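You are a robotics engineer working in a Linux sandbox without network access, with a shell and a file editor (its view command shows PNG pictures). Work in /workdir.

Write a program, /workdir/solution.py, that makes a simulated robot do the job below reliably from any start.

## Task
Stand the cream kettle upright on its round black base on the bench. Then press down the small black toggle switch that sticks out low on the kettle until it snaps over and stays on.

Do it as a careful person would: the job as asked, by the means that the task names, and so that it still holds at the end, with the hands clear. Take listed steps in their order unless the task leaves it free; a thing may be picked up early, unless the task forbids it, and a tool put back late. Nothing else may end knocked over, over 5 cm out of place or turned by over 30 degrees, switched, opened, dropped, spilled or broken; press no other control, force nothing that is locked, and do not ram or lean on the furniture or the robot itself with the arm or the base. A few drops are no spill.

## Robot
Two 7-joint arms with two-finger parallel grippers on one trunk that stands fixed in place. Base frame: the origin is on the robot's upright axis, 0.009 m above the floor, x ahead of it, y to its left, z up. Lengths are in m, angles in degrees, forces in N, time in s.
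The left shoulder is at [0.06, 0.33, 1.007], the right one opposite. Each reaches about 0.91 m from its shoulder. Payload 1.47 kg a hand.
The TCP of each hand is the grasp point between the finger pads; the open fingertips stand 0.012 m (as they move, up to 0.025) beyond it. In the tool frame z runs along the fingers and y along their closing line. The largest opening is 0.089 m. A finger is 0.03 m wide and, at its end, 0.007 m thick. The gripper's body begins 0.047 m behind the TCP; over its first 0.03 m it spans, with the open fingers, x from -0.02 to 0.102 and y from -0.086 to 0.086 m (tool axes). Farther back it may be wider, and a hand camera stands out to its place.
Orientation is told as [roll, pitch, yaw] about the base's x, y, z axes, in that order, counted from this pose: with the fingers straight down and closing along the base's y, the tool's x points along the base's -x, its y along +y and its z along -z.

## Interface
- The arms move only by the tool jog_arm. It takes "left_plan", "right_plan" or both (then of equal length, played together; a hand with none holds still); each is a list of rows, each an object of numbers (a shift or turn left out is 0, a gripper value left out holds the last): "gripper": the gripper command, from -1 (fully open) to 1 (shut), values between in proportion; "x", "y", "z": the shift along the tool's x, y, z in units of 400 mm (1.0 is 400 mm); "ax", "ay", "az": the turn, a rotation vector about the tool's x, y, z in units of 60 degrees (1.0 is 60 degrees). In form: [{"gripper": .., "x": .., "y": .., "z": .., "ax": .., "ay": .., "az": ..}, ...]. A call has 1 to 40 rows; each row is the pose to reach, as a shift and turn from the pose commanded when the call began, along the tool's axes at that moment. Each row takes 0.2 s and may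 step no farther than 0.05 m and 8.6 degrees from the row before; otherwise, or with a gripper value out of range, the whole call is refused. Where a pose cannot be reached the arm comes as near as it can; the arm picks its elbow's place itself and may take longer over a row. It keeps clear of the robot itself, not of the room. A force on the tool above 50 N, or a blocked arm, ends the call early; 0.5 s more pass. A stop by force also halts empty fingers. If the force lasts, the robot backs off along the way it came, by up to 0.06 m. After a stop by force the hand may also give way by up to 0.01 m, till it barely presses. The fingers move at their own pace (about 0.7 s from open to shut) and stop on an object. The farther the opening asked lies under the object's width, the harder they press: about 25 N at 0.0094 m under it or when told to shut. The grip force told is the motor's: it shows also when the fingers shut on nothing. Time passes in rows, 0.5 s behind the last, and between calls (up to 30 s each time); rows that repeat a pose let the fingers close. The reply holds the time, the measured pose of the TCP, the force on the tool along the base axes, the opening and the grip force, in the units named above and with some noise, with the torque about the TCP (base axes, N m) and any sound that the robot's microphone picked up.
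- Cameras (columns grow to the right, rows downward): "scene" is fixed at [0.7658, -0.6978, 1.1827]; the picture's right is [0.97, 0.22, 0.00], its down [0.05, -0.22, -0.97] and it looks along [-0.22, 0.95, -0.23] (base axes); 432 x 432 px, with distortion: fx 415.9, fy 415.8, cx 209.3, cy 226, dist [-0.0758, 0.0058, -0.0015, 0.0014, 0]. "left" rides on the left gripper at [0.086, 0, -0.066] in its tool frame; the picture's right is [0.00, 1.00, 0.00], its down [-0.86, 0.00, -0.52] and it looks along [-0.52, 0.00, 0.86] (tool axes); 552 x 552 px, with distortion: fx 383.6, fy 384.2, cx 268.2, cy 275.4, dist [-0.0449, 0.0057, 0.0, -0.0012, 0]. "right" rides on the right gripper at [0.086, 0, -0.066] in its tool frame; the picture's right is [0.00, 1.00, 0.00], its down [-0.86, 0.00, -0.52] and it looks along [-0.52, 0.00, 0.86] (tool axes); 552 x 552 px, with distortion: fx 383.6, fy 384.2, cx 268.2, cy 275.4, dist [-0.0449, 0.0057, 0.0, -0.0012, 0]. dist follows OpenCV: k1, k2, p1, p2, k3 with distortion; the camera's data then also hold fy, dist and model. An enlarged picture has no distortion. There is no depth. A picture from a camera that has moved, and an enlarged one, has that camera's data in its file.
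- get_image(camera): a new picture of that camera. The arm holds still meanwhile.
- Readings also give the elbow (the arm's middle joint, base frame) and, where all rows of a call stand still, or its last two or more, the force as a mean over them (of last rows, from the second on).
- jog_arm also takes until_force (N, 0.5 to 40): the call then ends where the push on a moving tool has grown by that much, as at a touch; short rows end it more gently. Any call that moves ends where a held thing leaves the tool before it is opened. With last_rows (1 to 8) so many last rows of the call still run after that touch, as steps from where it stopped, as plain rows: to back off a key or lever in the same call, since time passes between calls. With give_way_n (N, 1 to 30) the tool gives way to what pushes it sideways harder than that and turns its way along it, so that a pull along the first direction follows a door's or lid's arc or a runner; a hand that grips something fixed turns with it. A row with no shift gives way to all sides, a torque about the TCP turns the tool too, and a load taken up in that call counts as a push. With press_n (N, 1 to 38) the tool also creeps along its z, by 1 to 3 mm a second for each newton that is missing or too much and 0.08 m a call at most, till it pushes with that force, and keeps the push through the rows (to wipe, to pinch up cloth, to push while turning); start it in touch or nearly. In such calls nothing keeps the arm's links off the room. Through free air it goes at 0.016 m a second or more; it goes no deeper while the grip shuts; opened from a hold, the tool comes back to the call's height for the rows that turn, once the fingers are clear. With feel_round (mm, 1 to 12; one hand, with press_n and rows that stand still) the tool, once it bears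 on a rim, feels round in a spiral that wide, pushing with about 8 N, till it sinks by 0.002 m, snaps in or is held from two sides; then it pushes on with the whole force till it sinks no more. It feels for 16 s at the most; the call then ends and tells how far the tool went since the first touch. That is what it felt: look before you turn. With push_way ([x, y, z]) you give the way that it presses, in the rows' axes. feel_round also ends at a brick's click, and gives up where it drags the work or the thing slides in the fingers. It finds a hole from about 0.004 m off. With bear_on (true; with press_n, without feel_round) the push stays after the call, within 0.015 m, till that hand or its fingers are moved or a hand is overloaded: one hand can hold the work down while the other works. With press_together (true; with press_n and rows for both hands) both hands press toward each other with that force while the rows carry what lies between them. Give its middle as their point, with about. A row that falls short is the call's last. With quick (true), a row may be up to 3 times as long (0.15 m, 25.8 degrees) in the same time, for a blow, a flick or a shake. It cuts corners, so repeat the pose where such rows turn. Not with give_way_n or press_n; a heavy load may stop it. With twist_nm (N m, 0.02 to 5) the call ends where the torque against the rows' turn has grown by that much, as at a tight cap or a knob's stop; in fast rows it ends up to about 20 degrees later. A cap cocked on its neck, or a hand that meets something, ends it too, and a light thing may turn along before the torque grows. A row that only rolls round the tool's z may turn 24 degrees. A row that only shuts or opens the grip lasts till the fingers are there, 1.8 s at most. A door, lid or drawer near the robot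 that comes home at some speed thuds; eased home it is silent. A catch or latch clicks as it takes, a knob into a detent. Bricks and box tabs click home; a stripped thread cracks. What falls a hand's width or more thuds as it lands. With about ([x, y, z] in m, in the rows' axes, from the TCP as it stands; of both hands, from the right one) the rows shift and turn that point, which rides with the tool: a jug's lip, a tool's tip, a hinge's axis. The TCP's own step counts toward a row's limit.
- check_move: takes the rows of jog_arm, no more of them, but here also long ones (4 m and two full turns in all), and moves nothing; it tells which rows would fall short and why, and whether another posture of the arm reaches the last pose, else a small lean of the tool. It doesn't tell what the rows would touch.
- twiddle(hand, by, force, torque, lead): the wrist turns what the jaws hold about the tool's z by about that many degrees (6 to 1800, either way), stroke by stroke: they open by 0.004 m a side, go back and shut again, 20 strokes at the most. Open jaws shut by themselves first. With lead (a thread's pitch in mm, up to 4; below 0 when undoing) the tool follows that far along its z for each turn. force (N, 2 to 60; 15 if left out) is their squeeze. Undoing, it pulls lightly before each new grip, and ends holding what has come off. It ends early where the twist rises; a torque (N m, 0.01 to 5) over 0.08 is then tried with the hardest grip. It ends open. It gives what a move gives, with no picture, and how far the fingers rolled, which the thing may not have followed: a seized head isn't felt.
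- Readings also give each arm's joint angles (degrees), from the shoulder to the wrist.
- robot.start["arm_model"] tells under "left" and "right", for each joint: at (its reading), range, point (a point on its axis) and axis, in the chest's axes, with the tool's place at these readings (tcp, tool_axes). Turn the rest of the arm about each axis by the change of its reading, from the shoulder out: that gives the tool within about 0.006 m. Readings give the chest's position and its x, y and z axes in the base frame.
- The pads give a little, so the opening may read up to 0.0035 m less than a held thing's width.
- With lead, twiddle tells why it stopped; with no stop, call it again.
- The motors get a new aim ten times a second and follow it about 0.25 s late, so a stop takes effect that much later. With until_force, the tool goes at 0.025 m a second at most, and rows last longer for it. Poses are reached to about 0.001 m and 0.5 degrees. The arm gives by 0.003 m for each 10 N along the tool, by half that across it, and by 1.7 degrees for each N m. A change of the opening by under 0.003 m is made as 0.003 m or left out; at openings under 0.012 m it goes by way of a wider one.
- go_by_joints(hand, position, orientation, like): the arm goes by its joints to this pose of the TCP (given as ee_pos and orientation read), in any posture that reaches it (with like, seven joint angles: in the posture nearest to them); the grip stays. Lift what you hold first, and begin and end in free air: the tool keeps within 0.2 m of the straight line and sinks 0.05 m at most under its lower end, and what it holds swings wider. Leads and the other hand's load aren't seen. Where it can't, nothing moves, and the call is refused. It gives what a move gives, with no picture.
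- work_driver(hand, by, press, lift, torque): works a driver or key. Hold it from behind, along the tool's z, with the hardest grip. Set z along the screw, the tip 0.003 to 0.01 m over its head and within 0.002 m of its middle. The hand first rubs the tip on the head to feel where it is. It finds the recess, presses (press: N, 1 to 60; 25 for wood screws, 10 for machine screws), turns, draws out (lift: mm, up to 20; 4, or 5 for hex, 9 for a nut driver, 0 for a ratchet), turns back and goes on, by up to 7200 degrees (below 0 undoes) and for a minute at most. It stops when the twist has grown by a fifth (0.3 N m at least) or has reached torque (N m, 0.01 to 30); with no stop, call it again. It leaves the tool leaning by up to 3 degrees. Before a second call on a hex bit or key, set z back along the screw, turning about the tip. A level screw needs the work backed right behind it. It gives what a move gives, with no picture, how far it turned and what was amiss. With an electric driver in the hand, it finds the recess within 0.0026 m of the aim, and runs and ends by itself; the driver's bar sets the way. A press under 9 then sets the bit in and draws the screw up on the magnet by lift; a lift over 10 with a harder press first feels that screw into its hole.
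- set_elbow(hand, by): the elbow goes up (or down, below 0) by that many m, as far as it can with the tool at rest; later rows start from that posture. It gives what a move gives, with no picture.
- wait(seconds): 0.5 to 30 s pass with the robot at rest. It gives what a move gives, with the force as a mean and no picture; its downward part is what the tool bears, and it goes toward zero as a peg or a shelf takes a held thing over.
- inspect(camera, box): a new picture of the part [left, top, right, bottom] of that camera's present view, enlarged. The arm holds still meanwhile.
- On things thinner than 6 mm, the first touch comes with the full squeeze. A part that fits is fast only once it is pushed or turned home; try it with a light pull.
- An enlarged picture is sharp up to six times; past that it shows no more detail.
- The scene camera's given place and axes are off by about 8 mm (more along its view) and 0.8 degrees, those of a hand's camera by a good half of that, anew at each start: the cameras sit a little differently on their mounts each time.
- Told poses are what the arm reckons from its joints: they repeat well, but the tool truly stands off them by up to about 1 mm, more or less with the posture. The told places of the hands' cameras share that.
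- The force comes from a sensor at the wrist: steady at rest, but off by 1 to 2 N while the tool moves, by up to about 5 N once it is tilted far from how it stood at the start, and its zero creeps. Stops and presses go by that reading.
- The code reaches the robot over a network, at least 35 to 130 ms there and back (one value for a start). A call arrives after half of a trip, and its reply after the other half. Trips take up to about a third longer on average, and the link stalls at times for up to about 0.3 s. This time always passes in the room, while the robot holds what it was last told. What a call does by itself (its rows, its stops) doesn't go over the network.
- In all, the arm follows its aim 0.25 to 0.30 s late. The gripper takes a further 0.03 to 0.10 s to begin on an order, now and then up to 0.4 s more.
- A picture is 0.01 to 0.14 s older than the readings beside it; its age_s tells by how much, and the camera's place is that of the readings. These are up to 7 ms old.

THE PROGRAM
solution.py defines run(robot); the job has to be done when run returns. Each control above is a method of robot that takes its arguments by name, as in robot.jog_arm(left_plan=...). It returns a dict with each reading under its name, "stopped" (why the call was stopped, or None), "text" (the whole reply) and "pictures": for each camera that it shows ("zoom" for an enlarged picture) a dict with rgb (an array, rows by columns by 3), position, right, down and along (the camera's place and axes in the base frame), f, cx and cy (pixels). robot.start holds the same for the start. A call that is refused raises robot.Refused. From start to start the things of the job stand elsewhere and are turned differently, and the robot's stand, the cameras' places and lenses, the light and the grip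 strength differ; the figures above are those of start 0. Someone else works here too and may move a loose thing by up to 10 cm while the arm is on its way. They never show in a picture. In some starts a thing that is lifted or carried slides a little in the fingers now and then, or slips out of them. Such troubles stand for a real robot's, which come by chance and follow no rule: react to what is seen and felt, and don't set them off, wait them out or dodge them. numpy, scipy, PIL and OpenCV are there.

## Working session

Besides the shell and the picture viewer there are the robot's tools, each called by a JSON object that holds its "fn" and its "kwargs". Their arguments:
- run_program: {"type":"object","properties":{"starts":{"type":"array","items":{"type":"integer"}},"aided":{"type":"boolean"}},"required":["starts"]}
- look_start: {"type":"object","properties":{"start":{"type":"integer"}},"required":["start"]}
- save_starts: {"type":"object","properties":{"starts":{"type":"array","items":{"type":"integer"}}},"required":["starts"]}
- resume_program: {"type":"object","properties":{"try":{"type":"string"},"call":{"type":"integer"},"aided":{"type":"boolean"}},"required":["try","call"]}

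Start 0 reads:
clock: 0.0
left_ee_pos: [0.3569, 0.1614, 1.1617]
left_orientation: [0.0, 0.0, 0.0]
left_contact_force: [0.0, 0.0, 0.0]
left_torque: [0.0, 0.0, 0.0]
left_width: 0.0887
left_gripper_force: 0.0
left_joint angles: [67.8, -27.2, -26.4, 107.2, -11.8, 97.4, -137.5]
left_elbow: [0.0468, 0.4241, 1.289]
right_ee_pos: [0.3741, -0.1159, 1.2218]
right_orientation: [0.0, 0.0, 0.0]
right_contact_force: [0.0, 0.0, 0.0]
right_torque: [0.0, 0.0, 0.0]
right_width: 0.0887
right_gripper_force: 0.0
right_joint angles: [49.7, -11.7, -12.5, 86.3, -2.6, 105.1, -143.2]
right_elbow: [0.0618, -0.3451, 1.304]
chest position: [0.0, -0.0001, 1.0068]
chest axes: [[1.0, -0.0005, 0.0], [0.0005, 1.0, 0.0], [0.0, 0.0, 1.0]]
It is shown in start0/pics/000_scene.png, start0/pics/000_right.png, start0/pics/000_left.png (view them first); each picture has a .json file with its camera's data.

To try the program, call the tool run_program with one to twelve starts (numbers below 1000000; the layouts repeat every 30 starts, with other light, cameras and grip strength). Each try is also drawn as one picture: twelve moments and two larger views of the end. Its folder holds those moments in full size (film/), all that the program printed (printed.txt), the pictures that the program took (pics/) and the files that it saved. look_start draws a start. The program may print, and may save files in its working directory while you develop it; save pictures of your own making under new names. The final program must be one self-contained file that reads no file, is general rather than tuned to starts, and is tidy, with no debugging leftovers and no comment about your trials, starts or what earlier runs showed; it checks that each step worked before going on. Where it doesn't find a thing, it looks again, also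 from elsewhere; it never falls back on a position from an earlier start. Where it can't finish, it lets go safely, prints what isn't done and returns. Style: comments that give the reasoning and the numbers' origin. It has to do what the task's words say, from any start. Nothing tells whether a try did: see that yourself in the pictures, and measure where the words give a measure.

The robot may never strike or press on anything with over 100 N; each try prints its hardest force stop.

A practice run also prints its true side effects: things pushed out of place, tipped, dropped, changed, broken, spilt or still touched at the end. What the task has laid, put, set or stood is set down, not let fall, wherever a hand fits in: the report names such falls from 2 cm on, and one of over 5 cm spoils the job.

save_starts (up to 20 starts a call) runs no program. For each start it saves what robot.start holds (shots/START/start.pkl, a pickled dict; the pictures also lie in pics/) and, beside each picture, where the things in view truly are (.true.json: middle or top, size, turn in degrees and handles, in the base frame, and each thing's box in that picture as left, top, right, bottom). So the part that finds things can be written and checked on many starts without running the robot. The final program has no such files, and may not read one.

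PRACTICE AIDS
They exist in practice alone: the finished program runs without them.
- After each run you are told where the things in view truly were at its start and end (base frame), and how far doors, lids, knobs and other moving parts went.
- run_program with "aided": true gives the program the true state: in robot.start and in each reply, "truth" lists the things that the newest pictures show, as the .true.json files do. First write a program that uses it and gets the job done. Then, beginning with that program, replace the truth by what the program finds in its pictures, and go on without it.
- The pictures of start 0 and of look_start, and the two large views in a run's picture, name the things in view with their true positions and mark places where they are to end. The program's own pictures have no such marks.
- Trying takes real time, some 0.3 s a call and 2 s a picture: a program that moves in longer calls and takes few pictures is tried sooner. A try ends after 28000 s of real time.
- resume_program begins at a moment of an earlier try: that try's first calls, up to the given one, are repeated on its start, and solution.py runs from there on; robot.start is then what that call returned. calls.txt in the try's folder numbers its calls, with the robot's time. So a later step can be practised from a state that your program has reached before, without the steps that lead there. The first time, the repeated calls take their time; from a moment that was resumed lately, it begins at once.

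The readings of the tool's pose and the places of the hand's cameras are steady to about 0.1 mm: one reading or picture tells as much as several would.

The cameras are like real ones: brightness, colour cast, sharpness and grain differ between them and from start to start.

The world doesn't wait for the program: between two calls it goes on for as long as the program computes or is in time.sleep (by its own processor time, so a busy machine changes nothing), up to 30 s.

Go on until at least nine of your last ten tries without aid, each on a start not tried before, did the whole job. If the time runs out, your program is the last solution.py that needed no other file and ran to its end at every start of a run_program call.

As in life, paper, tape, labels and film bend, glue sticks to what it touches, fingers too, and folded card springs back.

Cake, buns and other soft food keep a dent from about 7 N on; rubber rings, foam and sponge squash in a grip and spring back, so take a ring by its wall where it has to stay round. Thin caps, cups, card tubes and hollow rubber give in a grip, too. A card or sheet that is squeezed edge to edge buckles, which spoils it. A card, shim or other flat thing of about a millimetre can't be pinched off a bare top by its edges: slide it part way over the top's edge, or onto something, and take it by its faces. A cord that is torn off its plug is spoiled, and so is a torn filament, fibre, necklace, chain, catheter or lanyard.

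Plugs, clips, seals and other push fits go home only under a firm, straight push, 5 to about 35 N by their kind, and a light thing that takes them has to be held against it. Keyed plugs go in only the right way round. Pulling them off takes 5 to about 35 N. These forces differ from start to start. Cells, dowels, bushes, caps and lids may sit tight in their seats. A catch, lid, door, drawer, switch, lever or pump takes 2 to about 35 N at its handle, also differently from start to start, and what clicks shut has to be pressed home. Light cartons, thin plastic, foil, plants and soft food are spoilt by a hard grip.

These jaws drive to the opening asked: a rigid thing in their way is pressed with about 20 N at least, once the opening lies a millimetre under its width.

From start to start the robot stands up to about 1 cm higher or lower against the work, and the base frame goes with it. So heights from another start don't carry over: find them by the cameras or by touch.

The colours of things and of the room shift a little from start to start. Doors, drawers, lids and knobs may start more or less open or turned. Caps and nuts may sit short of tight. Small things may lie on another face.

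```bash
cd /workdir; ls -laR . | head -50; cat start0/pics/*.json; nproc; python3 -c "import cv2, scipy, numpy; print(cv2.__version__, scipy.__version__, numpy.__version__)"; python3 --version
```

```text
.:
total 16
drwxr-xr-x  4 agent agent 4096 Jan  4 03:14 .
drwxr-xr-x 22 root  root  4096 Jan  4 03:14 ..
drwxr-xr-x  2 agent agent 4096 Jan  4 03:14 pics
drwxr-xr-x  3 agent agent 4096 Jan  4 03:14 start0

./pics:
total 8
drwxr-xr-x 2 agent agent 4096 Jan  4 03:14 .
drwxr-xr-x 4 agent agent 4096 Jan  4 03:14 ..

./start0:
total 12
drwxr-xr-x 3 agent agent 4096 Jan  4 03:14 .
drwxr-xr-x 4 agent agent 4096 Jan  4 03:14 ..
drwxr-xr-x 2 agent agent 4096 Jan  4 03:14 pics

./start0/pics:
total 1056
drwxr-xr-x 2 agent agent   4096 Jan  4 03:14 .
drwxr-xr-x 3 agent agent   4096 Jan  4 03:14 ..
-rw-r--r-- 1 agent agent    271 Jan  1  1970 000_left.json
-rw-r--r-- 1 agent agent 386835 Jan  1  1970 000_left.png
-rw-r--r-- 1 agent agent    270 Jan  1  1970 000_right.json
-rw-r--r-- 1 agent agent 367344 Jan  1  1970 000_right.png
-rw-r--r-- 1 agent agent    275 Jan  1  1970 000_scene.json
-rw-r--r-- 1 agent agent 300519 Jan  1  1970 000_scene.png
{"position": [0.2698, 0.1619, 1.2284], "right": [0.0004, 1.0, 0.0008], "down": [0.8561, -0.0007, 0.5169], "along": [0.5169, 0.0004, -0.8561], "f": 383.6, "cx": 268.2, "cy": 275.4, "fy": 384.2, "dist": [-0.0449, 0.0057, 0.0, -0.0012, 0], "model": "radial", "age_s": 0.024}{"position": [0.2877, -0.1154, 1.2884], "right": [0.0008, 1.0, 0.0008], "down": [0.8561, -0.0011, 0.517], "along": [0.517, 0.0004, -0.8561], "f": 383.6, "cx": 268.2, "cy": 275.4, "fy": 384.2, "dist": [-0.0449, 0.0057, 0.0, -0.0012, 0], "model": "radial", "age_s": 0.026}{"position": [0.7658, -0.6978, 1.1827], "right": [0.9747, 0.2236, 0.0], "down": [0.0505, -0.22, -0.9742],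 "along": [-0.2178, 0.9495, -0.2257], "f": 415.9, "cx": 209.3, "cy": 226.0, "fy": 415.8, "dist": [-0.0758, 0.0058, -0.0015, 0.0014, 0], "model": "radial", "age_s": 0.031}2
4.12.0 1.16.1 2.3.5
Python 3.13.15
```

View /workdir/start0/pics/000_scene.png

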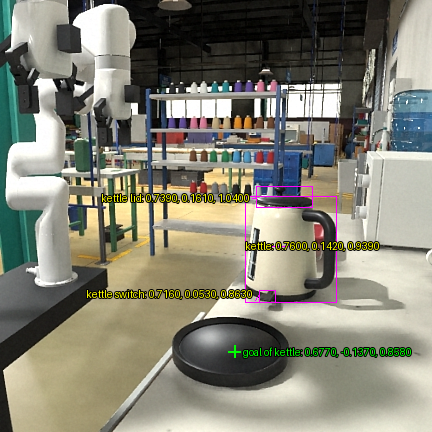

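View /workdir/start0/pics/000_right.png

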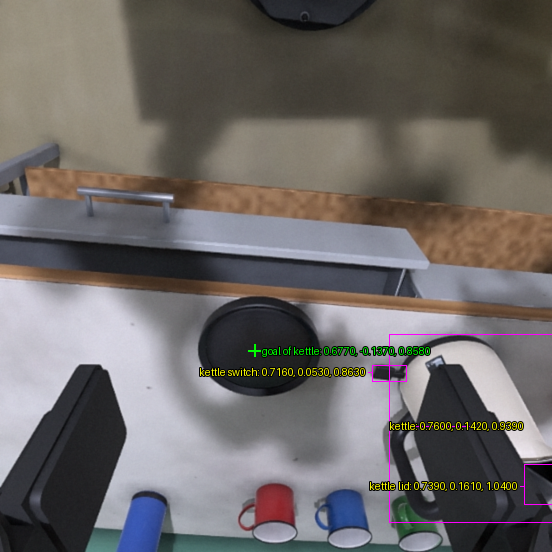

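View /workdir/start0/pics/000_left.png

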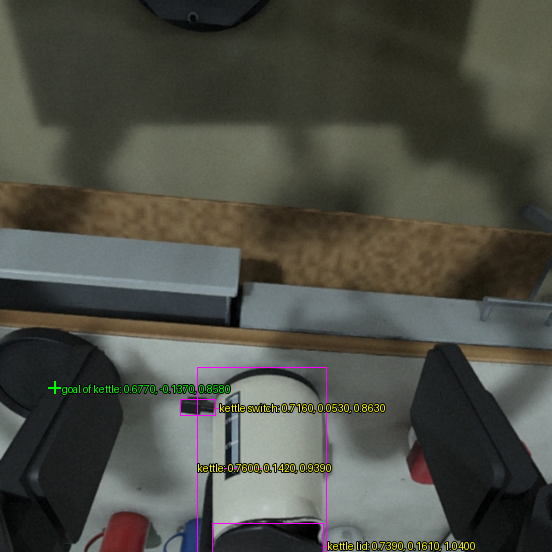

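{"fn": "save_starts", "kwargs": {"starts": [0,1,2,3,4,5,6,7,8,9,10,11,12,13,14,15,16,17,18,19]}}

```text
shots/0: start.pkl, pics/000_scene.true.json, pics/000_right.true.json, pics/000_left.true.json
shots/1: start.pkl, pics/000_scene.true.json, pics/000_right.true.json, pics/000_left.true.json
shots/2: start.pkl, pics/000_scene.true.json, pics/000_right.true.json, pics/000_left.true.json
shots/3: start.pkl, pics/000_scene.true.json, pics/000_right.true.json, pics/000_left.true.json
shots/4: start.pkl, pics/000_scene.true.json, pics/000_right.true.json, pics/000_left.true.json
shots/5: start.pkl, pics/000_scene.true.json, pics/000_right.true.json, pics/000_left.true.json
shots/6: start.pkl, pics/000_scene.true.json, pics/000_right.true.json, pics/000_left.true.json
shots/7: start.pkl, pics/000_scene.true.json, pics/000_right.true.json, pics/000_left.true.json
shots/8: start.pkl, pics/000_scene.true.json, pics/000_right.true.json, pics/000_left.true.json
shots/9: start.pkl, pics/000_scene.true.json, pics/000_right.true.json, pics/000_left.true.json
shots/10: start.pkl, pics/000_scene.true.json, pics/000_right.true.json, pics/000_left.true.json
shots/11: start.pkl, pics/000_scene.true.json, pics/000_right.true.json, pics/000_left.true.json
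shots/12: start.pkl, pics/000_scene.true.json, pics/000_right.true.json, pics/000_left.true.json
shots/13: start.pkl, pics/000_scene.true.json, pics/000_right.true.json, pics/000_left.true.json
shots/14: start.pkl, pics/000_scene.true.json, pics/000_right.true.json, pics/000_left.true.json
shots/15: start.pkl, pics/000_scene.true.json, pics/000_right.true.json, pics/000_left.true.json
shots/16: start.pkl, pics/000_scene.true.json, pics/000_right.true.json, pics/000_left.true.json
shots/17: start.pkl, pics/000_scene.true.json, pics/000_right.true.json, pics/000_left.true.json
shots/18: start.pkl, pics/000_scene.true.json, pics/000_right.true.json, pics/000_left.true.json
shots/19: start.pkl, pics/000_scene.true.json, pics/000_right.true.json, pics/000_left.true.json
```

```bash
cd /workdir; ls shots/0 shots/0/pics; cat shots/0/pics/*.true.json; python3 -c "
import pickle
d=pickle.load(open('shots/0/start.pkl','rb'))
for k,v in d.items():
    if k=='pictures':
        for c,p in v.items(): print(c,{a:(b if a!='rgb' else b.shape) for a,b in p.items()})
    else: print(k,v)
"
```

```text
shots/0:
pics
start.pkl

shots/0/pics:
000_left.json
000_left.png
000_left.true.json
000_right.json
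000_right.png
000_right.true.json
000_scene.json
000_scene.png
000_scene.true.json
{"time_s": 0.0, "things": [{"name": "kettle", "centre": [0.76, 0.142, 0.939], "size": [0.219, 0.156, 0.196], "yaw": -40.0, "tilt": 0, "foot_top_z": [0.841, 1.037], "handles": [[0.832, 0.081, 0.954]], "box": [197, 367, 326, 567]}, {"name": "kettle base", "top": [0.677, -0.137, 0.858], "size": [0.02, 0.02], "yaw": 1.0}, {"name": "kettle switch", "centre": [0.716, 0.053, 0.863], "handles": [[0.715, 0.048, 0.867]], "moves": "turns", "axis": [0.98, -0.18, 0.0], "pivot": [0.723, 0.091, 0.863], "now": -0.0, "shut_open": [0.0, 14.0], "box": [180, 399, 215, 415]}, {"name": "kettle lid", "centre": [0.739, 0.161, 1.04], "handles": [[0.726, 0.171, 1.064]], "moves": "turns", "axis": [0.65, 0.76, 0.0], "pivot": [0.783, 0.123, 1.04], "now": -0.0, "shut_open": [0.0, 82.0], "box": [212, 523, 323, 568]}]}{"time_s": 0.0, "things": [{"name": "kettle", "centre": [0.76, 0.142, 0.939], "size": [0.219, 0.156, 0.196], "yaw": -40.0, "tilt": 0, "foot_top_z": [0.841, 1.037], "handles": [[0.832, 0.081, 0.954]], "box": [389, 334, 559, 522]}, {"name": "kettle base", "top": [0.677, -0.137, 0.858], "size": [0.02, 0.02], "yaw": 1.0}, {"name": "kettle switch", "centre": [0.716, 0.053, 0.863], "handles": [[0.715, 0.048, 0.867]], "moves": "turns", "axis": [0.98, -0.18, 0.0], "pivot": [0.723, 0.091, 0.863], "now": -0.0, "shut_open": [0.0, 14.0], "box": [372, 365, 406, 381]}, {"name": "kettle lid", "centre": [0.739, 0.161, 1.04], "handles": [[0.726, 0.171, 1.064]], "moves": "turns", "axis": [0.65, 0.76, 0.0], "pivot": [0.783, 0.123, 1.04], "now": -0.0, "shut_open": [0.0, 82.0], "box": [524, 464, 556, 504]}]}{"time_s": 0.0, "things": [{"name": "kettle", "centre": [0.76, 0.142, 0.939], "size": [0.219, 0.156, 0.196], "yaw": -40.0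, "tilt": 0, "foot_top_z": [0.841, 1.037], "handles": [[0.832, 0.081, 0.954]], "box": [245, 196, 336, 302]}, {"name": "kettle base", "top": [0.677, -0.137, 0.858], "size": [0.02, 0.02], "yaw": 1.0}, {"name": "kettle switch", "centre": [0.716, 0.053, 0.863], "handles": [[0.715, 0.048, 0.867]], "moves": "turns", "axis": [0.98, -0.18, 0.0], "pivot": [0.723, 0.091, 0.863], "now": -0.0, "shut_open": [0.0, 14.0], "box": [259, 290, 275, 302]}, {"name": "kettle lid", "centre": [0.739, 0.161, 1.04], "handles": [[0.726, 0.171, 1.064]], "moves": "turns", "axis": [0.65, 0.76, 0.0], "pivot": [0.783, 0.123, 1.04], "now": -0.0, "shut_open": [0.0, 82.0], "box": [256, 186, 312, 207]}]}stopped None
text clock: 0.0
left_ee_pos: [0.3569, 0.1614, 1.1617]
left_orientation: [0.0, 0.0, 0.0]
left_contact_force: [0.0, 0.0, 0.0]
left_torque: [0.0, 0.0, 0.0]
left_width: 0.0887
left_gripper_force: 0.0
left_joint angles: [67.8, -27.2, -26.4, 107.2, -11.8, 97.4, -137.5]
left_elbow: [0.0468, 0.4241, 1.289]
right_ee_pos: [0.3741, -0.1159, 1.2218]
right_orientation: [0.0, 0.0, 0.0]
right_contact_force: [0.0, 0.0, 0.0]
right_torque: [0.0, 0.0, 0.0]
right_width: 0.0887
right_gripper_force: 0.0
right_joint angles: [49.7, -11.7, -12.5, 86.3, -2.6, 105.1, -143.2]
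right_elbow: [0.0618, -0.3451, 1.304]
chest position: [0.0, -0.0001, 1.0068]
chest axes: [[1.0, -0.0005, 0.0], [0.0005, 1.0, 0.0], [0.0, 0.0, 1.0]]
clock 0.0
left_ee_pos [0.3569, 0.1614, 1.1617]
left_orientation [0.0, 0.0, 0.0]
left_contact_force [0.0, 0.0, 0.0]
left_torque [0.0, 0.0, 0.0]
left_width 0.0887
left_gripper_force 0.0
left_joint angles [67.8, -27.2, -26.4, 107.2, -11.8, 97.4, -137.5]
left_elbow [0.0468, 0.4241, 1.289]
right_ee_pos [0.3741, -0.1159, 1.2218]
right_orientation [0.0, 0.0, 0.0]
right_contact_force [0.0, 0.0, 0.0]
right_torque [0.0, 0.0, 0.0]
right_width 0.0887
right_gripper_force 0.0
right_joint angles [49.7, -11.7, -12.5, 86.3, -2.6, 105.1, -143.2]
right_elbow [0.0618, -0.3451, 1.304]
chest position [0.0, -0.0001, 1.0068]
chest axes [[1.0, -0.0005, 0.0], [0.0005, 1.0, 0.0], [0.0, 0.0, 1.0]]
scene {'position': array([ 0.7658, -0.6978,  1.1827]), 'right': array([0.9747, 0.2236, 0.    ]), 'down': array([ 0.0505, -0.22  , -0.9742]), 'along': array([-0.2178,  0.9495, -0.2257]), 'f': 415.9, 'cx': 209.3, 'cy': 226.0, 'fy': 415.8, 'dist': array([-0.0758,  0.0058, -0.0015,  0.0014,  0.    ]), 'model': 'radial', 'age_s': 0.031, 'rgb': (432, 432, 3)}
right {'position': array([ 0.2877, -0.1154,  1.2884]), 'right': array([8.e-04, 1.e+00, 8.e-04]), 'down': array([ 0.8561, -0.0011,  0.517 ]), 'along': array([ 5.170e-01,  4.000e-04, -8.561e-01]), 'f': 383.6, 'cx': 268.2, 'cy': 275.4, 'fy': 384.2, 'dist': array([-0.0449,  0.0057,  0.    , -0.0012,  0.    ]), 'model': 'radial', 'age_s': 0.026, 'rgb': (552, 552, 3)}
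left {'position': array([0.2698, 0.1619, 1.2284]), 'right': array([4.e-04, 1.e+00, 8.e-04]), 'down': array([ 8.561e-01, -7.000e-04,  5.169e-01]), 'along': array([ 5.169e-01,  4.000e-04, -8.561e-01]), 'f': 383.6, 'cx': 268.2, 'cy': 275.4, 'fy': 384.2, 'dist': array([-0.0449,  0.0057,  0.    , -0.0012,  0.    ]), 'model': 'radial', 'age_s': 0.024, 'rgb': (552, 552, 3)}
arm_model {'left': {'at': [67.83, -27.17, -26.38, 107.16, -11.79, 97.38, -137.52], 'range': [[-175.0, 175.0], [-116.0, 118.0], [-175.0, 175.0], [-3.0, 181.0], [-175.0, 175.0], [-95.0, 178.0], [-175.0, 175.0]], 'point': [[0.06, 0.33, 0.0], [0.06, 0.33, 0.0], [0.0095, 0.4539, 0.2607], [0.0469, 0.424, 0.2821], [0.3009, 0.2128, 0.4014], [0.3009, 0.2128, 0.4014], [0.3569, 0.1615, 0.3044]], 'axis': [[0.0, 0.0, -1.0], [0.9261, 0.3774, 0.0], [0.1724, -0.4229, -0.8896], [0.6805, 0.7041, -0.2029], [-0.7313, 0.6698, -0.1285], [0.6754, 0.7374, -0.0002], [0.0002, 0.0002, 1.0]], 'slides': [False, False, False, False, False, False, False], 'tcp': [0.3569, 0.1615, 0.1546], 'tool_axes': [[-1.0, 0.0002, 0.0002], [0.0002, 1.0, -0.0002], [-0.0002, -0.0002, -1.0]]}, 'right': {'at': [49.75, -11.74, -12.51, 86.31, -2.6, 105.14, -143.17], 'range': [[-175.0, 175.0], [-116.0, 118.0], [-175.0, 175.0], [-3.0, 181.0], [-175.0, 175.0], [-95.0, 178.0], [-175.0, 175.0]], 'point': [[0.06, -0.33, 0.0], [0.06, -0.33, 0.0], [0.0215, -0.3755, 0.2869], [0.0626, -0.3445, 0.2973], [0.3133, -0.1614, 0.4615], [0.3133, -0.1614, 0.4615], [0.3741, -0.1159, 0.3645]], 'axis': [[0.0, 0.0, 1.0], [-0.7632, 0.6462, 0.0], [-0.1314, -0.1552, 0.9791], [-0.608, 0.7927, 0.0441], [0.7729, 0.5783, 0.2611], [-0.5991, 0.8007, 0.0003], [-0.0003, 0.0001, -1.0]], 'slides': [False, False, False, False, False, False, False], 'tcp': [0.3741, -0.1159, 0.2147], 'tool_axes':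 [[-1.0, 0.0004, 0.0003], [0.0004, 1.0, 0.0001], [-0.0003, 0.0001, -1.0]]}}
```

```bash
cd /workdir; mkdir -p dev; cat > dev/overview.py <<'E'
import json,glob,pickle,sys,numpy as np,cv2
S=[int(a) for a in sys.argv[1:]]
for s in S:
    T={}
    for f in glob.glob(f'shots/{s}/pics/*.true.json'):
        for t in json.load(open(f))['things']: T[t['name']]=t
    d=pickle.load(open(f'shots/{s}/start.pkl','rb'))
    k=T.get('kettle');b=T.get('kettle base');sw=T.get('kettle switch');l=T.get('kettle lid')
    h=np.array(k['handles'][0]);c=np.array(k['centre'])
    ax=sw['axis'] if sw else None
    swd=np.array(sw['handles'][0])-np.array(sw['pivot'])
    print(s,'K',k['centre'],k['size'],k['yaw'],k['foot_top_z'],'H',k['handles'][0],'B',b and b['top'],'SW',sw['handles'][0],sw['pivot'],'swang %.0f'%(np.degrees(np.arctan2(swd[1],swd[0]))-k['yaw']),sw['shut_open'],sw['now'],'lid',l and l['now'], [n for n in T if not n.startswith('kettle')])
    print('    L',d['left_ee_pos'],d['left_orientation'],'R',d['right_ee_pos'],d['right_orientation'],'cam',d['pictures']['scene']['position'] if 'pictures' in d else d['scene']['position'])
E
python3 dev/overview.py $(seq 0 19)
cat > dev/mont.py <<'E'
import sys,cv2,numpy as np
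out=sys.argv[1];cols=int(sys.argv[2]);size=int(sys.argv[3]);fs=sys.argv[4:]
ims=[]
for f in fs:
    im=cv2.imread(f);im=cv2.resize(im,(size,int(size*im.shape[0]/im.shape[1])),interpolation=cv2.INTER_AREA if size<im.shape[1] else cv2.INTER_CUBIC)
    c=np.zeros((size,size,3),np.uint8);c[:min(size,im.shape[0])]=im[:size]
    cv2.putText(c,f[-28:],(3,12),0,0.4,(0,255,255),1);ims.append(c)
while len(ims)%cols: ims.append(np.zeros_like(ims[0]))
cv2.imwrite(out,np.vstack([np.hstack(ims[i:i+cols]) for i in range(0,len(ims),cols)]))
E
python3 dev/mont.py dev/m1.png 4 432 $(for i in $(seq 0 11); do echo shots/$i/pics/000_scene.png; done)
python3 dev/mont.py dev/m2.png 4 432 $(for i in $(seq 0 5); do echo shots/$i/pics/000_right.png shots/$i/pics/000_left.png; done)
```

```text
0 K [0.76, 0.142, 0.939] [0.219, 0.156, 0.196] -40.0 [0.841, 1.037] H [0.832, 0.081, 0.954] B [0.677, -0.137, 0.858] SW [0.715, 0.048, 0.867] [0.723, 0.091, 0.863] swang -61 [0.0, 14.0] -0.0 lid -0.0 []
    L [0.3569, 0.1614, 1.1617] [0.0, 0.0, 0.0] R [0.3741, -0.1159, 1.2218] [0.0, 0.0, 0.0] cam [ 0.7658 -0.6978  1.1827]
1 K [0.742, 0.073, 0.948] [0.219, 0.156, 0.196] -171.0 [0.85, 1.046] H [0.65, 0.058, 0.963] B [0.753, -0.17, 0.867] SW [0.699, 0.168, 0.876] [0.727, 0.134, 0.872] swang 300 [0.0, 14.0] -0.0 lid -0.0 []
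    L [0.3611, 0.1524, 1.136] [0.0, 0.0, 0.1] R [0.3718, -0.1221, 1.209] [-0.2, 0.0, 0.0] cam [1.1502 0.4606 1.2874]Traceback (most recent call last):
  File "/workdir/dev/overview.py", line 12, in <module>
    print(s,'K',k['centre'],k['size'],k['yaw'],k['foot_top_z'],'H',k['handles'][0],'B',b and b['top'],'SW',sw['handles'][0],sw['pivot'],'swang %.0f'%(np.degrees(np.arctan2(swd[1],swd[0]))-k['yaw']),sw['shut_open'],sw['now'],'lid',l and l['now'], [n for n in T if not n.startswith('kettle')])
                                                                                             ~^^^^^^^
KeyError: 'top'
```

View /workdir/dev/m1.png

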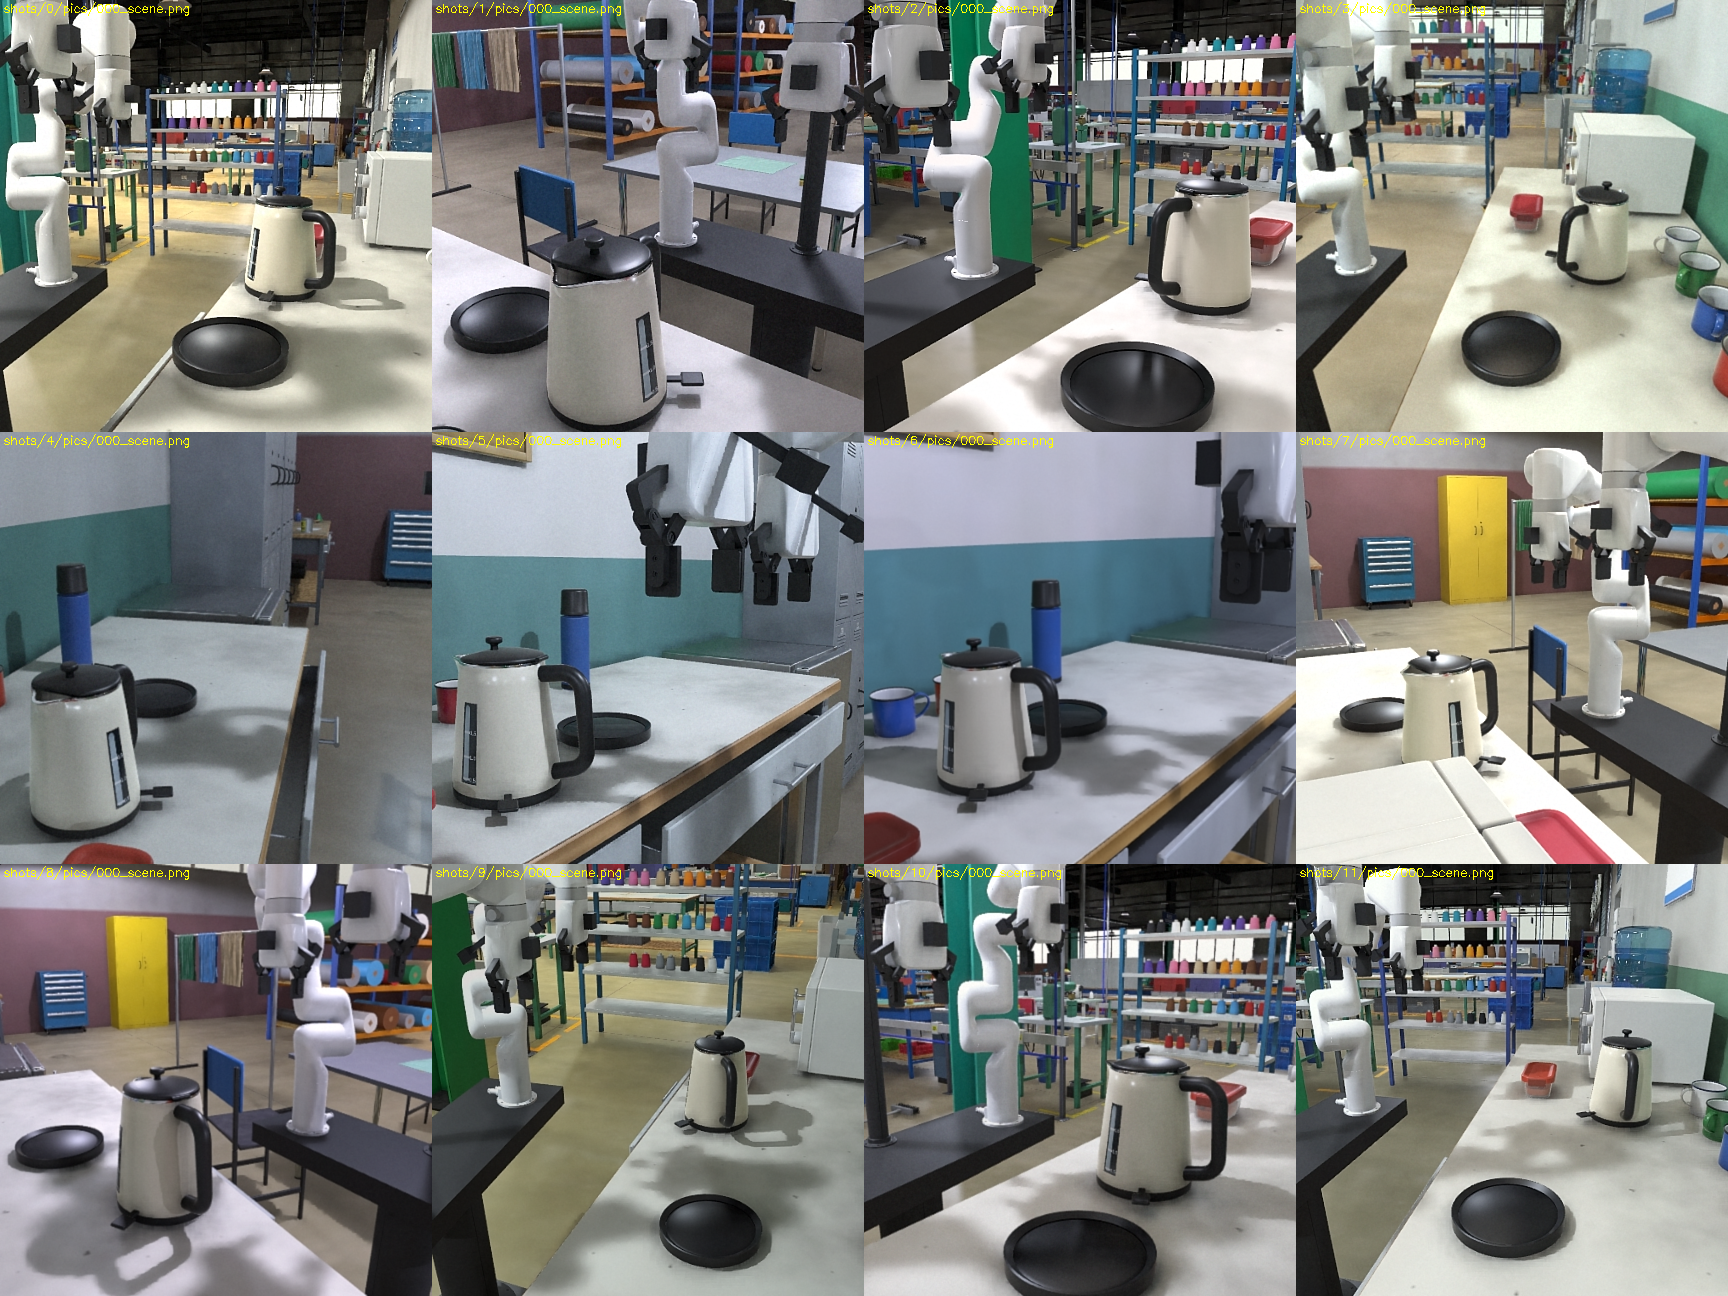

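View /workdir/dev/m2.png

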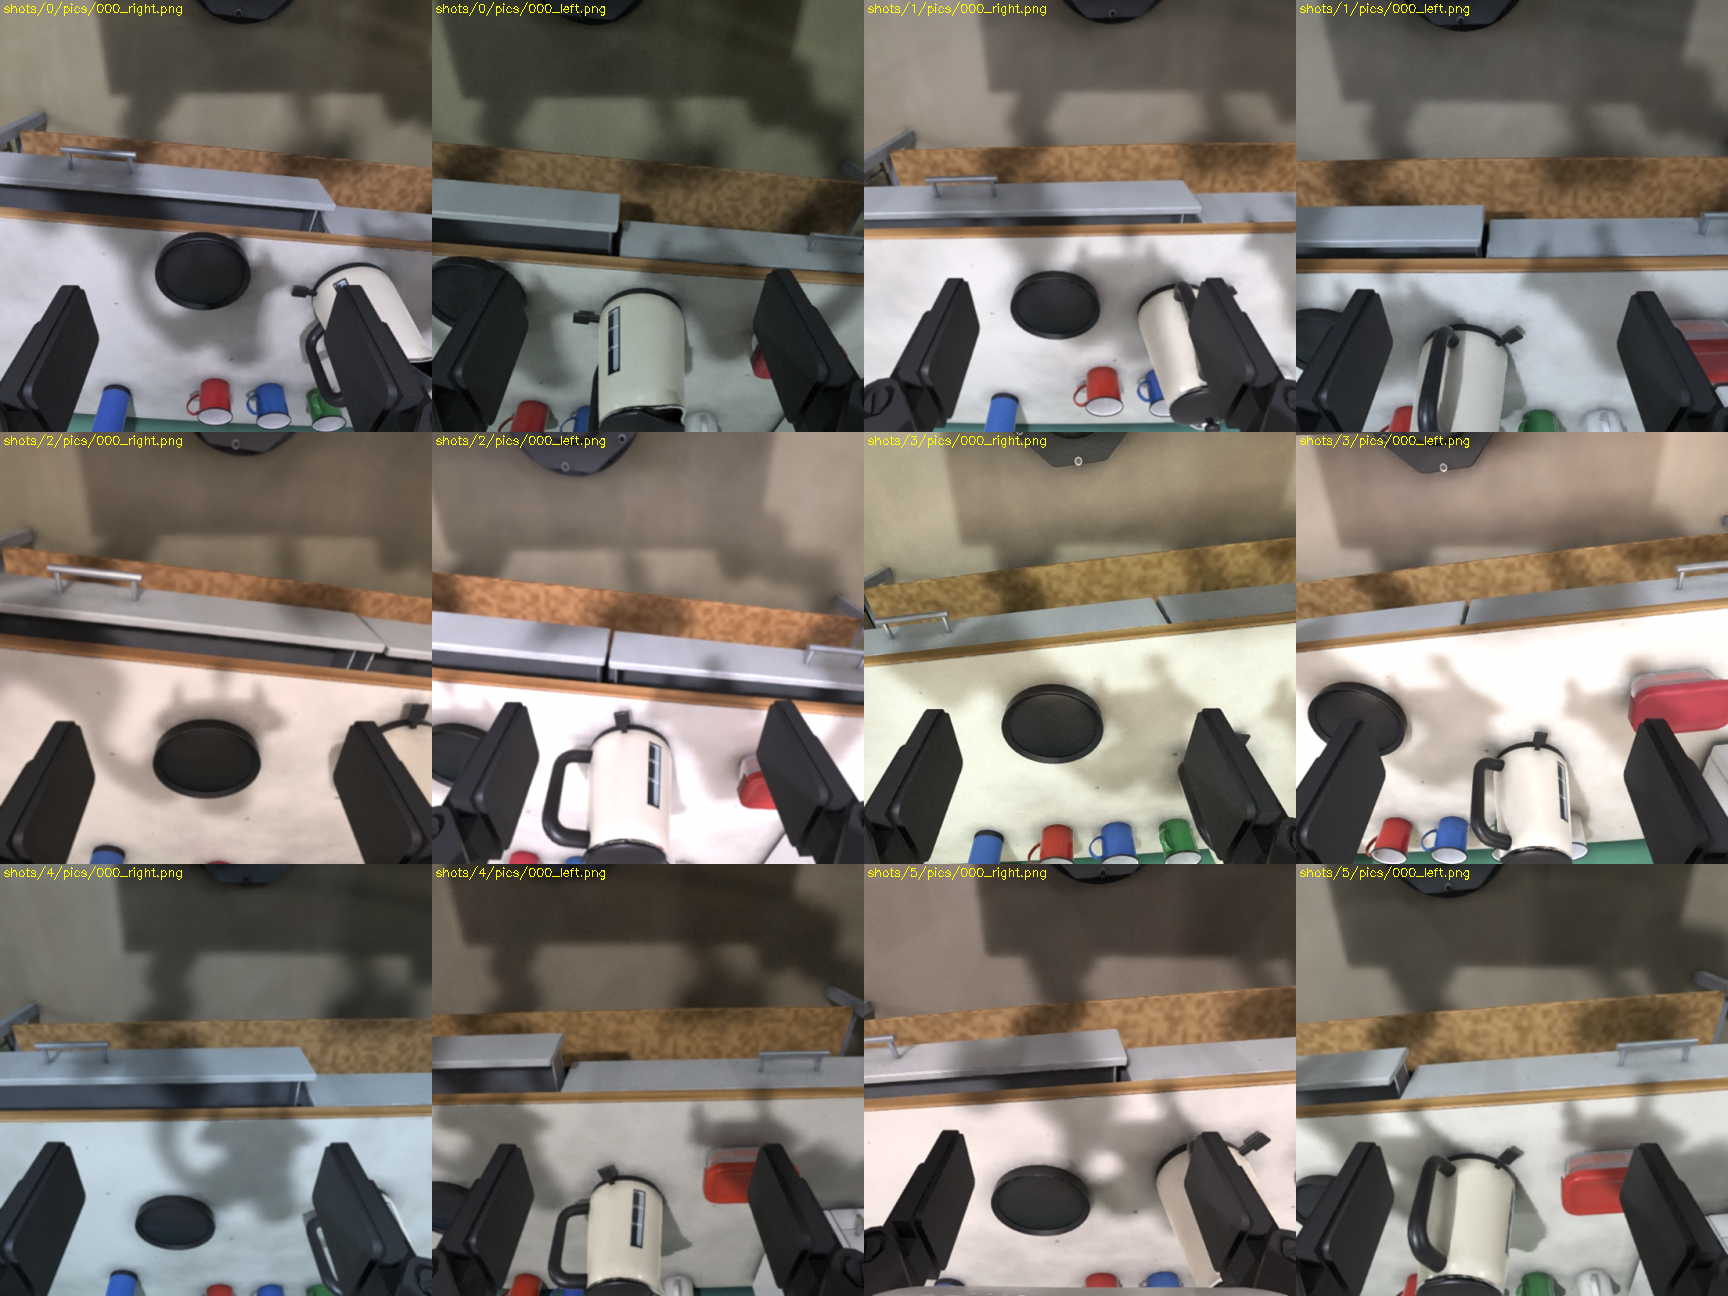

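{"fn": "save_starts", "kwargs": {"starts": [20,21,22,23,24,25,26,27,28,29]}}

```text
shots/20: start.pkl, pics/000_scene.true.json, pics/000_right.true.json, pics/000_left.true.json
shots/21: start.pkl, pics/000_scene.true.json, pics/000_right.true.json, pics/000_left.true.json
shots/22: start.pkl, pics/000_scene.true.json, pics/000_right.true.json, pics/000_left.true.json
shots/23: start.pkl, pics/000_scene.true.json, pics/000_right.true.json, pics/000_left.true.json
shots/24: start.pkl, pics/000_scene.true.json, pics/000_right.true.json, pics/000_left.true.json
shots/25: start.pkl, pics/000_scene.true.json, pics/000_right.true.json, pics/000_left.true.json
shots/26: start.pkl, pics/000_scene.true.json, pics/000_right.true.json, pics/000_left.true.json
shots/27: start.pkl, pics/000_scene.true.json, pics/000_right.true.json, pics/000_left.true.json
shots/28: start.pkl, pics/000_scene.true.json, pics/000_right.true.json, pics/000_left.true.json
shots/29: start.pkl, pics/000_scene.true.json, pics/000_right.true.json, pics/000_left.true.json
```

```bash
cd /workdir; cat shots/2/pics/000_left.true.json; echo; cat > dev/overview.py <<'E'
import json,glob,pickle,sys,numpy as np,cv2
S=[int(a) for a in sys.argv[1:]]
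for s in S:
    T={}
    for f in glob.glob(f'shots/{s}/pics/*.true.json'):
        for t in json.load(open(f))['things']: T[t['name']]=t
    d=pickle.load(open(f'shots/{s}/start.pkl','rb'))
    k=T.get('kettle');b=T.get('kettle base');sw=T.get('kettle switch');l=T.get('kettle lid')
    h=np.array(k['handles'][0]);c=np.array(k['centre'])
    swd=np.array(sw['handles'][0])-np.array(sw['pivot'])
    print(s,'K',k['centre'],k['size'],k['yaw'],k['foot_top_z'],'H',k['handles'][0],'B',{a:v for a,v in b.items() if a not in('name','box')},'swang %.0f'%((np.degrees(np.arctan2(swd[1],swd[0]))-k['yaw']+180)%360-180),sw['shut_open'],sw['now'],'lid',l and l['now'], [n for n in T if not n.startswith('kettle')])
    #print('    L',d['left_ee_pos'],d['left_orientation'],'R',d['right_ee_pos'],d['right_orientation'],'cam',d['pictures']['scene']['position'] if 'pictures' in d else d['scene']['position'])
E
python3 dev/overview.py $(seq 0 29)
```

```text
{"time_s": 0.0, "things": [{"name": "kettle", "centre": [0.692, 0.178, 0.948], "size": [0.219, 0.156, 0.196], "yaw": -114.0, "tilt": 0, "foot_top_z": [0.85, 1.046], "handles": [[0.654, 0.093, 0.963]], "box": [139, 372, 316, 560]}, {"name": "kettle base", "top": [0.714, -0.121, 0.867], "size": [0.02, 0.02], "yaw": 98.0}, {"name": "kettle switch", "centre": [0.594, 0.195, 0.872], "handles": [[0.589, 0.195, 0.876]], "moves": "turns", "axis": [0.1, -0.99, 0.0], "pivot": [0.633, 0.199, 0.872], "now": -0.0, "shut_open": [0.0, 14.0], "box": [232, 356, 253, 386]}, {"name": "kettle lid", "centre": [0.704, 0.203, 1.049], "handles": [[0.71, 0.219, 1.072]], "moves": "turns", "axis": [0.91, -0.4, 0.0], "pivot": [0.68, 0.151, 1.049], "now": -0.0, "shut_open": [0.0, 82.0], "box": [189, 524, 300, 560]}, {"name": "kettle base", "centre": [0.714, -0.121, 0.861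], "size": [0.179, 0.179, 0.023], "yaw": -82.0, "tilt": 0, "foot_top_z": [0.85, 0.873], "box": [-24, 371, 72, 456]}]}
0 K [0.76, 0.142, 0.939] [0.219, 0.156, 0.196] -40.0 [0.841, 1.037] H [0.832, 0.081, 0.954] B {'top': [0.677, -0.137, 0.858], 'size': [0.02, 0.02], 'yaw': 1.0} swang -61 [0.0, 14.0] -0.0 lid -0.0 []
1 K [0.742, 0.073, 0.948] [0.219, 0.156, 0.196] -171.0 [0.85, 1.046] H [0.65, 0.058, 0.963] B {'top': [0.753, -0.17, 0.867], 'size': [0.02, 0.02], 'yaw': -103.0} swang -60 [0.0, 14.0] -0.0 lid -0.0 []
2 K [0.692, 0.178, 0.948] [0.219, 0.156, 0.196] -114.0 [0.85, 1.046] H [0.654, 0.093, 0.963] B {'centre': [0.714, -0.121, 0.861], 'size': [0.179, 0.179, 0.023], 'yaw': -82.0, 'tilt': 0, 'foot_top_z': [0.85, 0.873]} swang -61 [0.0, 14.0] -0.0 lid -0.0 []
3 K [0.755, 0.273, 0.951] [0.219, 0.156, 0.196] -127.0 [0.853, 1.049] H [0.699, 0.198, 0.966] B {'top': [0.635, -0.037, 0.87], 'size': [0.02, 0.02], 'yaw': 166.0} swang -60 [0.0, 14.0] -0.0 lid None []
4 K [0.87, 0.172, 0.951] [0.219, 0.156, 0.196] -101.0 [0.853, 1.049] H [0.852, 0.08, 0.966] B {'top': [0.912, -0.205, 0.87], 'size': [0.02, 0.02], 'yaw': -85.0} swang -60 [0.0, 14.0] -0.0 lid None []
5 K [0.674, 0.135, 0.946] [0.219, 0.156, 0.196] -156.0 [0.848, 1.044] H [0.589, 0.097, 0.961] B {'top': [0.776, -0.133, 0.865], 'size': [0.02, 0.02], 'yaw': 97.0} swang -60 [0.0, 14.0] -0.0 lid -0.0 ['lid']
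6 K [0.773, 0.036, 0.945] [0.219, 0.156, 0.196] -173.0 [0.847, 1.043] H [0.68, 0.025, 0.96] B {'top': [0.846, -0.235, 0.864], 'size': [0.02, 0.02], 'yaw': 143.0} swang -59 [0.0, 14.0] -0.0 lid None []
7 K [0.642, -0.018, 0.943] [0.219, 0.156, 0.196] -165.0 [0.845, 1.041] H [0.551, -0.042, 0.958] B {'top': [0.729, -0.295, 0.862], 'size': [0.02, 0.02], 'yaw': -92.0} swang -61 [0.0, 14.0] -0.0 lid -0.0 []
8 K [0.7, -0.027, 0.945] [0.219, 0.156, 0.196] 88.0 [0.848, 1.043] H [0.704, 0.066, 0.961] B {'top': [0.782, -0.354, 0.864], 'size': [0.02, 0.02], 'yaw': -96.0} swang -61 [0.0, 14.0] -0.0 lid -0.0 []
9 K [0.728, 0.117, 0.947] [0.219, 0.156, 0.196] -69.0 [0.849, 1.045] H [0.763, 0.03, 0.962] B {'top': [0.772, -0.299, 0.866], 'size': [0.02, 0.02], 'yaw': -95.0} swang -60 [0.0, 14.0] -0.0 lid -0.0 []
10 K [0.713, -0.086, 0.944] [0.219, 0.156, 0.196] -10.0 [0.846, 1.042] H [0.805, -0.102, 0.959] B {'top': [0.705, -0.337, 0.863], 'size': [0.02, 0.02], 'yaw': -96.0} swang -60 [0.0, 14.0] -0.0 lid -0.0 []
11 K [0.912, 0.166, 0.952] [0.219, 0.156, 0.196] -85.0 [0.854, 1.05] H [0.92, 0.072, 0.967] B {'top': [0.716, -0.284, 0.87], 'size': [0.02, 0.02], 'yaw': -152.0} swang -60 [0.0, 14.0] -0.0 lid None ['lid']
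12 K [0.665, 0.303, 0.946] [0.219, 0.156, 0.196] 87.0 [0.848, 1.044] H [0.67, 0.396, 0.961] B {'top': [0.732, -0.051, 0.864], 'size': [0.02, 0.02], 'yaw': -87.0} swang -60 [0.0, 14.0] -0.0 lid -0.0 []
13 K [0.701, 0.152, 0.94] [0.219, 0.156, 0.196] -58.0 [0.843, 1.038] H [0.751, 0.073, 0.956] B {'top': [0.793, -0.293, 0.859], 'size': [0.02, 0.02], 'yaw': -94.0} swang -60 [0.0, 14.0] -0.0 lid -0.0 []
14 K [0.737, 0.101, 0.943] [0.219, 0.156, 0.196] 126.0 [0.846, 1.041] H [0.681, 0.177, 0.959] B {'centre': [0.701, -0.236, 0.857], 'size': [0.179, 0.179, 0.023], 'yaw': 51.0, 'tilt': 0, 'foot_top_z': [0.846, 0.869]} swang -60 [0.0, 14.0] -0.0 lid -0.0 []
15 K [0.808, -0.081, 0.953] [0.219, 0.156, 0.196] -81.0 [0.855, 1.051] H [0.823, -0.173, 0.968] B {'centre': [0.582, -0.197, 0.866], 'size': [0.179, 0.179, 0.023], 'yaw': 6.0, 'tilt': 0, 'foot_top_z': [0.855, 0.878]} swang -60 [0.0, 14.0] -0.0 lid None []
16 K [0.828, 0.13, 0.94] [0.219, 0.156, 0.196] 50.0 [0.842, 1.037] H [0.888, 0.201, 0.955] B {'top': [0.67, -0.204, 0.858], 'size': [0.02, 0.02], 'yaw': -44.0} swang -60 [0.0, 14.0] -0.0 lid None []
17 K [0.778, 0.133, 0.95] [0.219, 0.156, 0.196] -13.0 [0.852, 1.048] H [0.869, 0.112, 0.965] B {'centre': [0.681, -0.169, 0.863], 'size': [0.179, 0.179, 0.023], 'yaw': -176.0, 'tilt': 0, 'foot_top_z': [0.852, 0.875]} swang -60 [0.0, 14.0] -0.0 lid -0.0 []
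18 K [0.627, 0.256, 0.943] [0.219, 0.156, 0.196] -74.0 [0.845, 1.041] H [0.652, 0.166, 0.958] B {'top': [0.849, -0.086, 0.862], 'size': [0.02, 0.02], 'yaw': -124.0} swang -61 [0.0, 14.0] -0.0 lid None []
19 K [0.711, 0.253, 0.948] [0.219, 0.156, 0.196] 37.0 [0.85, 1.046] H [0.785, 0.31, 0.963] B {'top': [0.787, -0.116, 0.866], 'size': [0.02, 0.02], 'yaw': -143.0} swang -60 [0.0, 14.0] -0.0 lid -0.0 []
20 K [0.851, 0.073, 0.947] [0.219, 0.156, 0.196] -164.0 [0.849, 1.045] H [0.761, 0.048, 0.963] B {'top': [0.695, -0.166, 0.866], 'size': [0.02, 0.02], 'yaw': -96.0} swang -61 [0.0, 14.0] -0.0 lid None []
21 K [0.7, 0.053, 0.949] [0.219, 0.156, 0.196] -75.0 [0.851, 1.047] H [0.723, -0.038, 0.964] B {'centre': [0.624, -0.229, 0.862], 'size': [0.179, 0.179, 0.023], 'yaw': 20.0, 'tilt': 0, 'foot_top_z': [0.851, 0.874]} swang -60 [0.0, 14.0] -0.0 lid -0.0 []
22 K [0.643, 0.147, 0.94] [0.219, 0.156, 0.196] -35.0 [0.842, 1.038] H [0.719, 0.093, 0.955] B {'centre': [0.612, -0.137, 0.854], 'size': [0.179, 0.179, 0.023], 'yaw': 141.0, 'tilt': 0, 'foot_top_z': [0.842, 0.865]} swang -60 [0.0, 14.0] -0.0 lid -0.0 []
23 K [0.741, 0.002, 0.954] [0.219, 0.156, 0.196] 173.0 [0.856, 1.052] H [0.648, 0.013, 0.969] B {'centre': [0.665, -0.225, 0.867], 'size': [0.179, 0.179, 0.023], 'yaw': 155.0, 'tilt': 0, 'foot_top_z': [0.856, 0.879]} swang -59 [0.0, 14.0] -0.0 lid None []
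24 K [0.682, 0.219, 0.952] [0.219, 0.156, 0.196] 109.0 [0.854, 1.05] H [0.652, 0.308, 0.967] B {'centre': [0.627, -0.147, 0.866], 'size': [0.179, 0.179, 0.023], 'yaw': 37.0, 'tilt': 0, 'foot_top_z': [0.854, 0.877]} swang -59 [0.0, 14.0] -0.0 lid -0.0 ['lid', 'lunch box']
25 K [0.563, 0.209, 0.95] [0.219, 0.156, 0.196] 174.0 [0.852, 1.048] H [0.469, 0.219, 0.965] B {'top': [0.839, -0.023, 0.868], 'size': [0.02, 0.02], 'yaw': -129.0} swang -60 [0.0, 14.0] -0.0 lid -0.0 ['lid', 'lunch box']
26 K [0.781, 0.055, 0.948] [0.219, 0.156, 0.196] -119.0 [0.85, 1.046] H [0.735, -0.027, 0.963] B {'centre': [0.618, -0.207, 0.861], 'size': [0.179, 0.179, 0.023], 'yaw': -179.0, 'tilt': 0, 'foot_top_z': [0.85, 0.873]} swang -61 [0.0, 14.0] -0.0 lid None []
27 K [0.742, -0.424, 0.943] [0.219, 0.156, 0.196] 37.0 [0.845, 1.041] H [0.817, -0.368, 0.958] B {'centre': [0.376, -0.657, 0.856], 'size': [0.179, 0.179, 0.023], 'yaw': 34.0, 'tilt': 0, 'foot_top_z': [0.845, 0.868]} swang -60 [0.0, 14.0] -0.0 lid -0.0 []
28 K [0.769, 0.15, 0.941] [0.219, 0.156, 0.196] 170.0 [0.843, 1.039] H [0.677, 0.166, 0.956] B {'top': [0.804, -0.231, 0.859], 'size': [0.02, 0.02], 'yaw': -104.0} swang -60 [0.0, 14.0] -0.0 lid -0.0 ['lid', 'lunch box']
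29 K [0.77, 0.202, 0.946] [0.219, 0.156, 0.196] -137.0 [0.848, 1.044] H [0.702, 0.138, 0.962] B {'centre': [0.674, -0.146, 0.86], 'size': [0.179, 0.179, 0.023], 'yaw': 102.0, 'tilt': 0, 'foot_top_z': [0.848, 0.871]} swang -60 [0.0, 14.0] -0.0 lid None []
```

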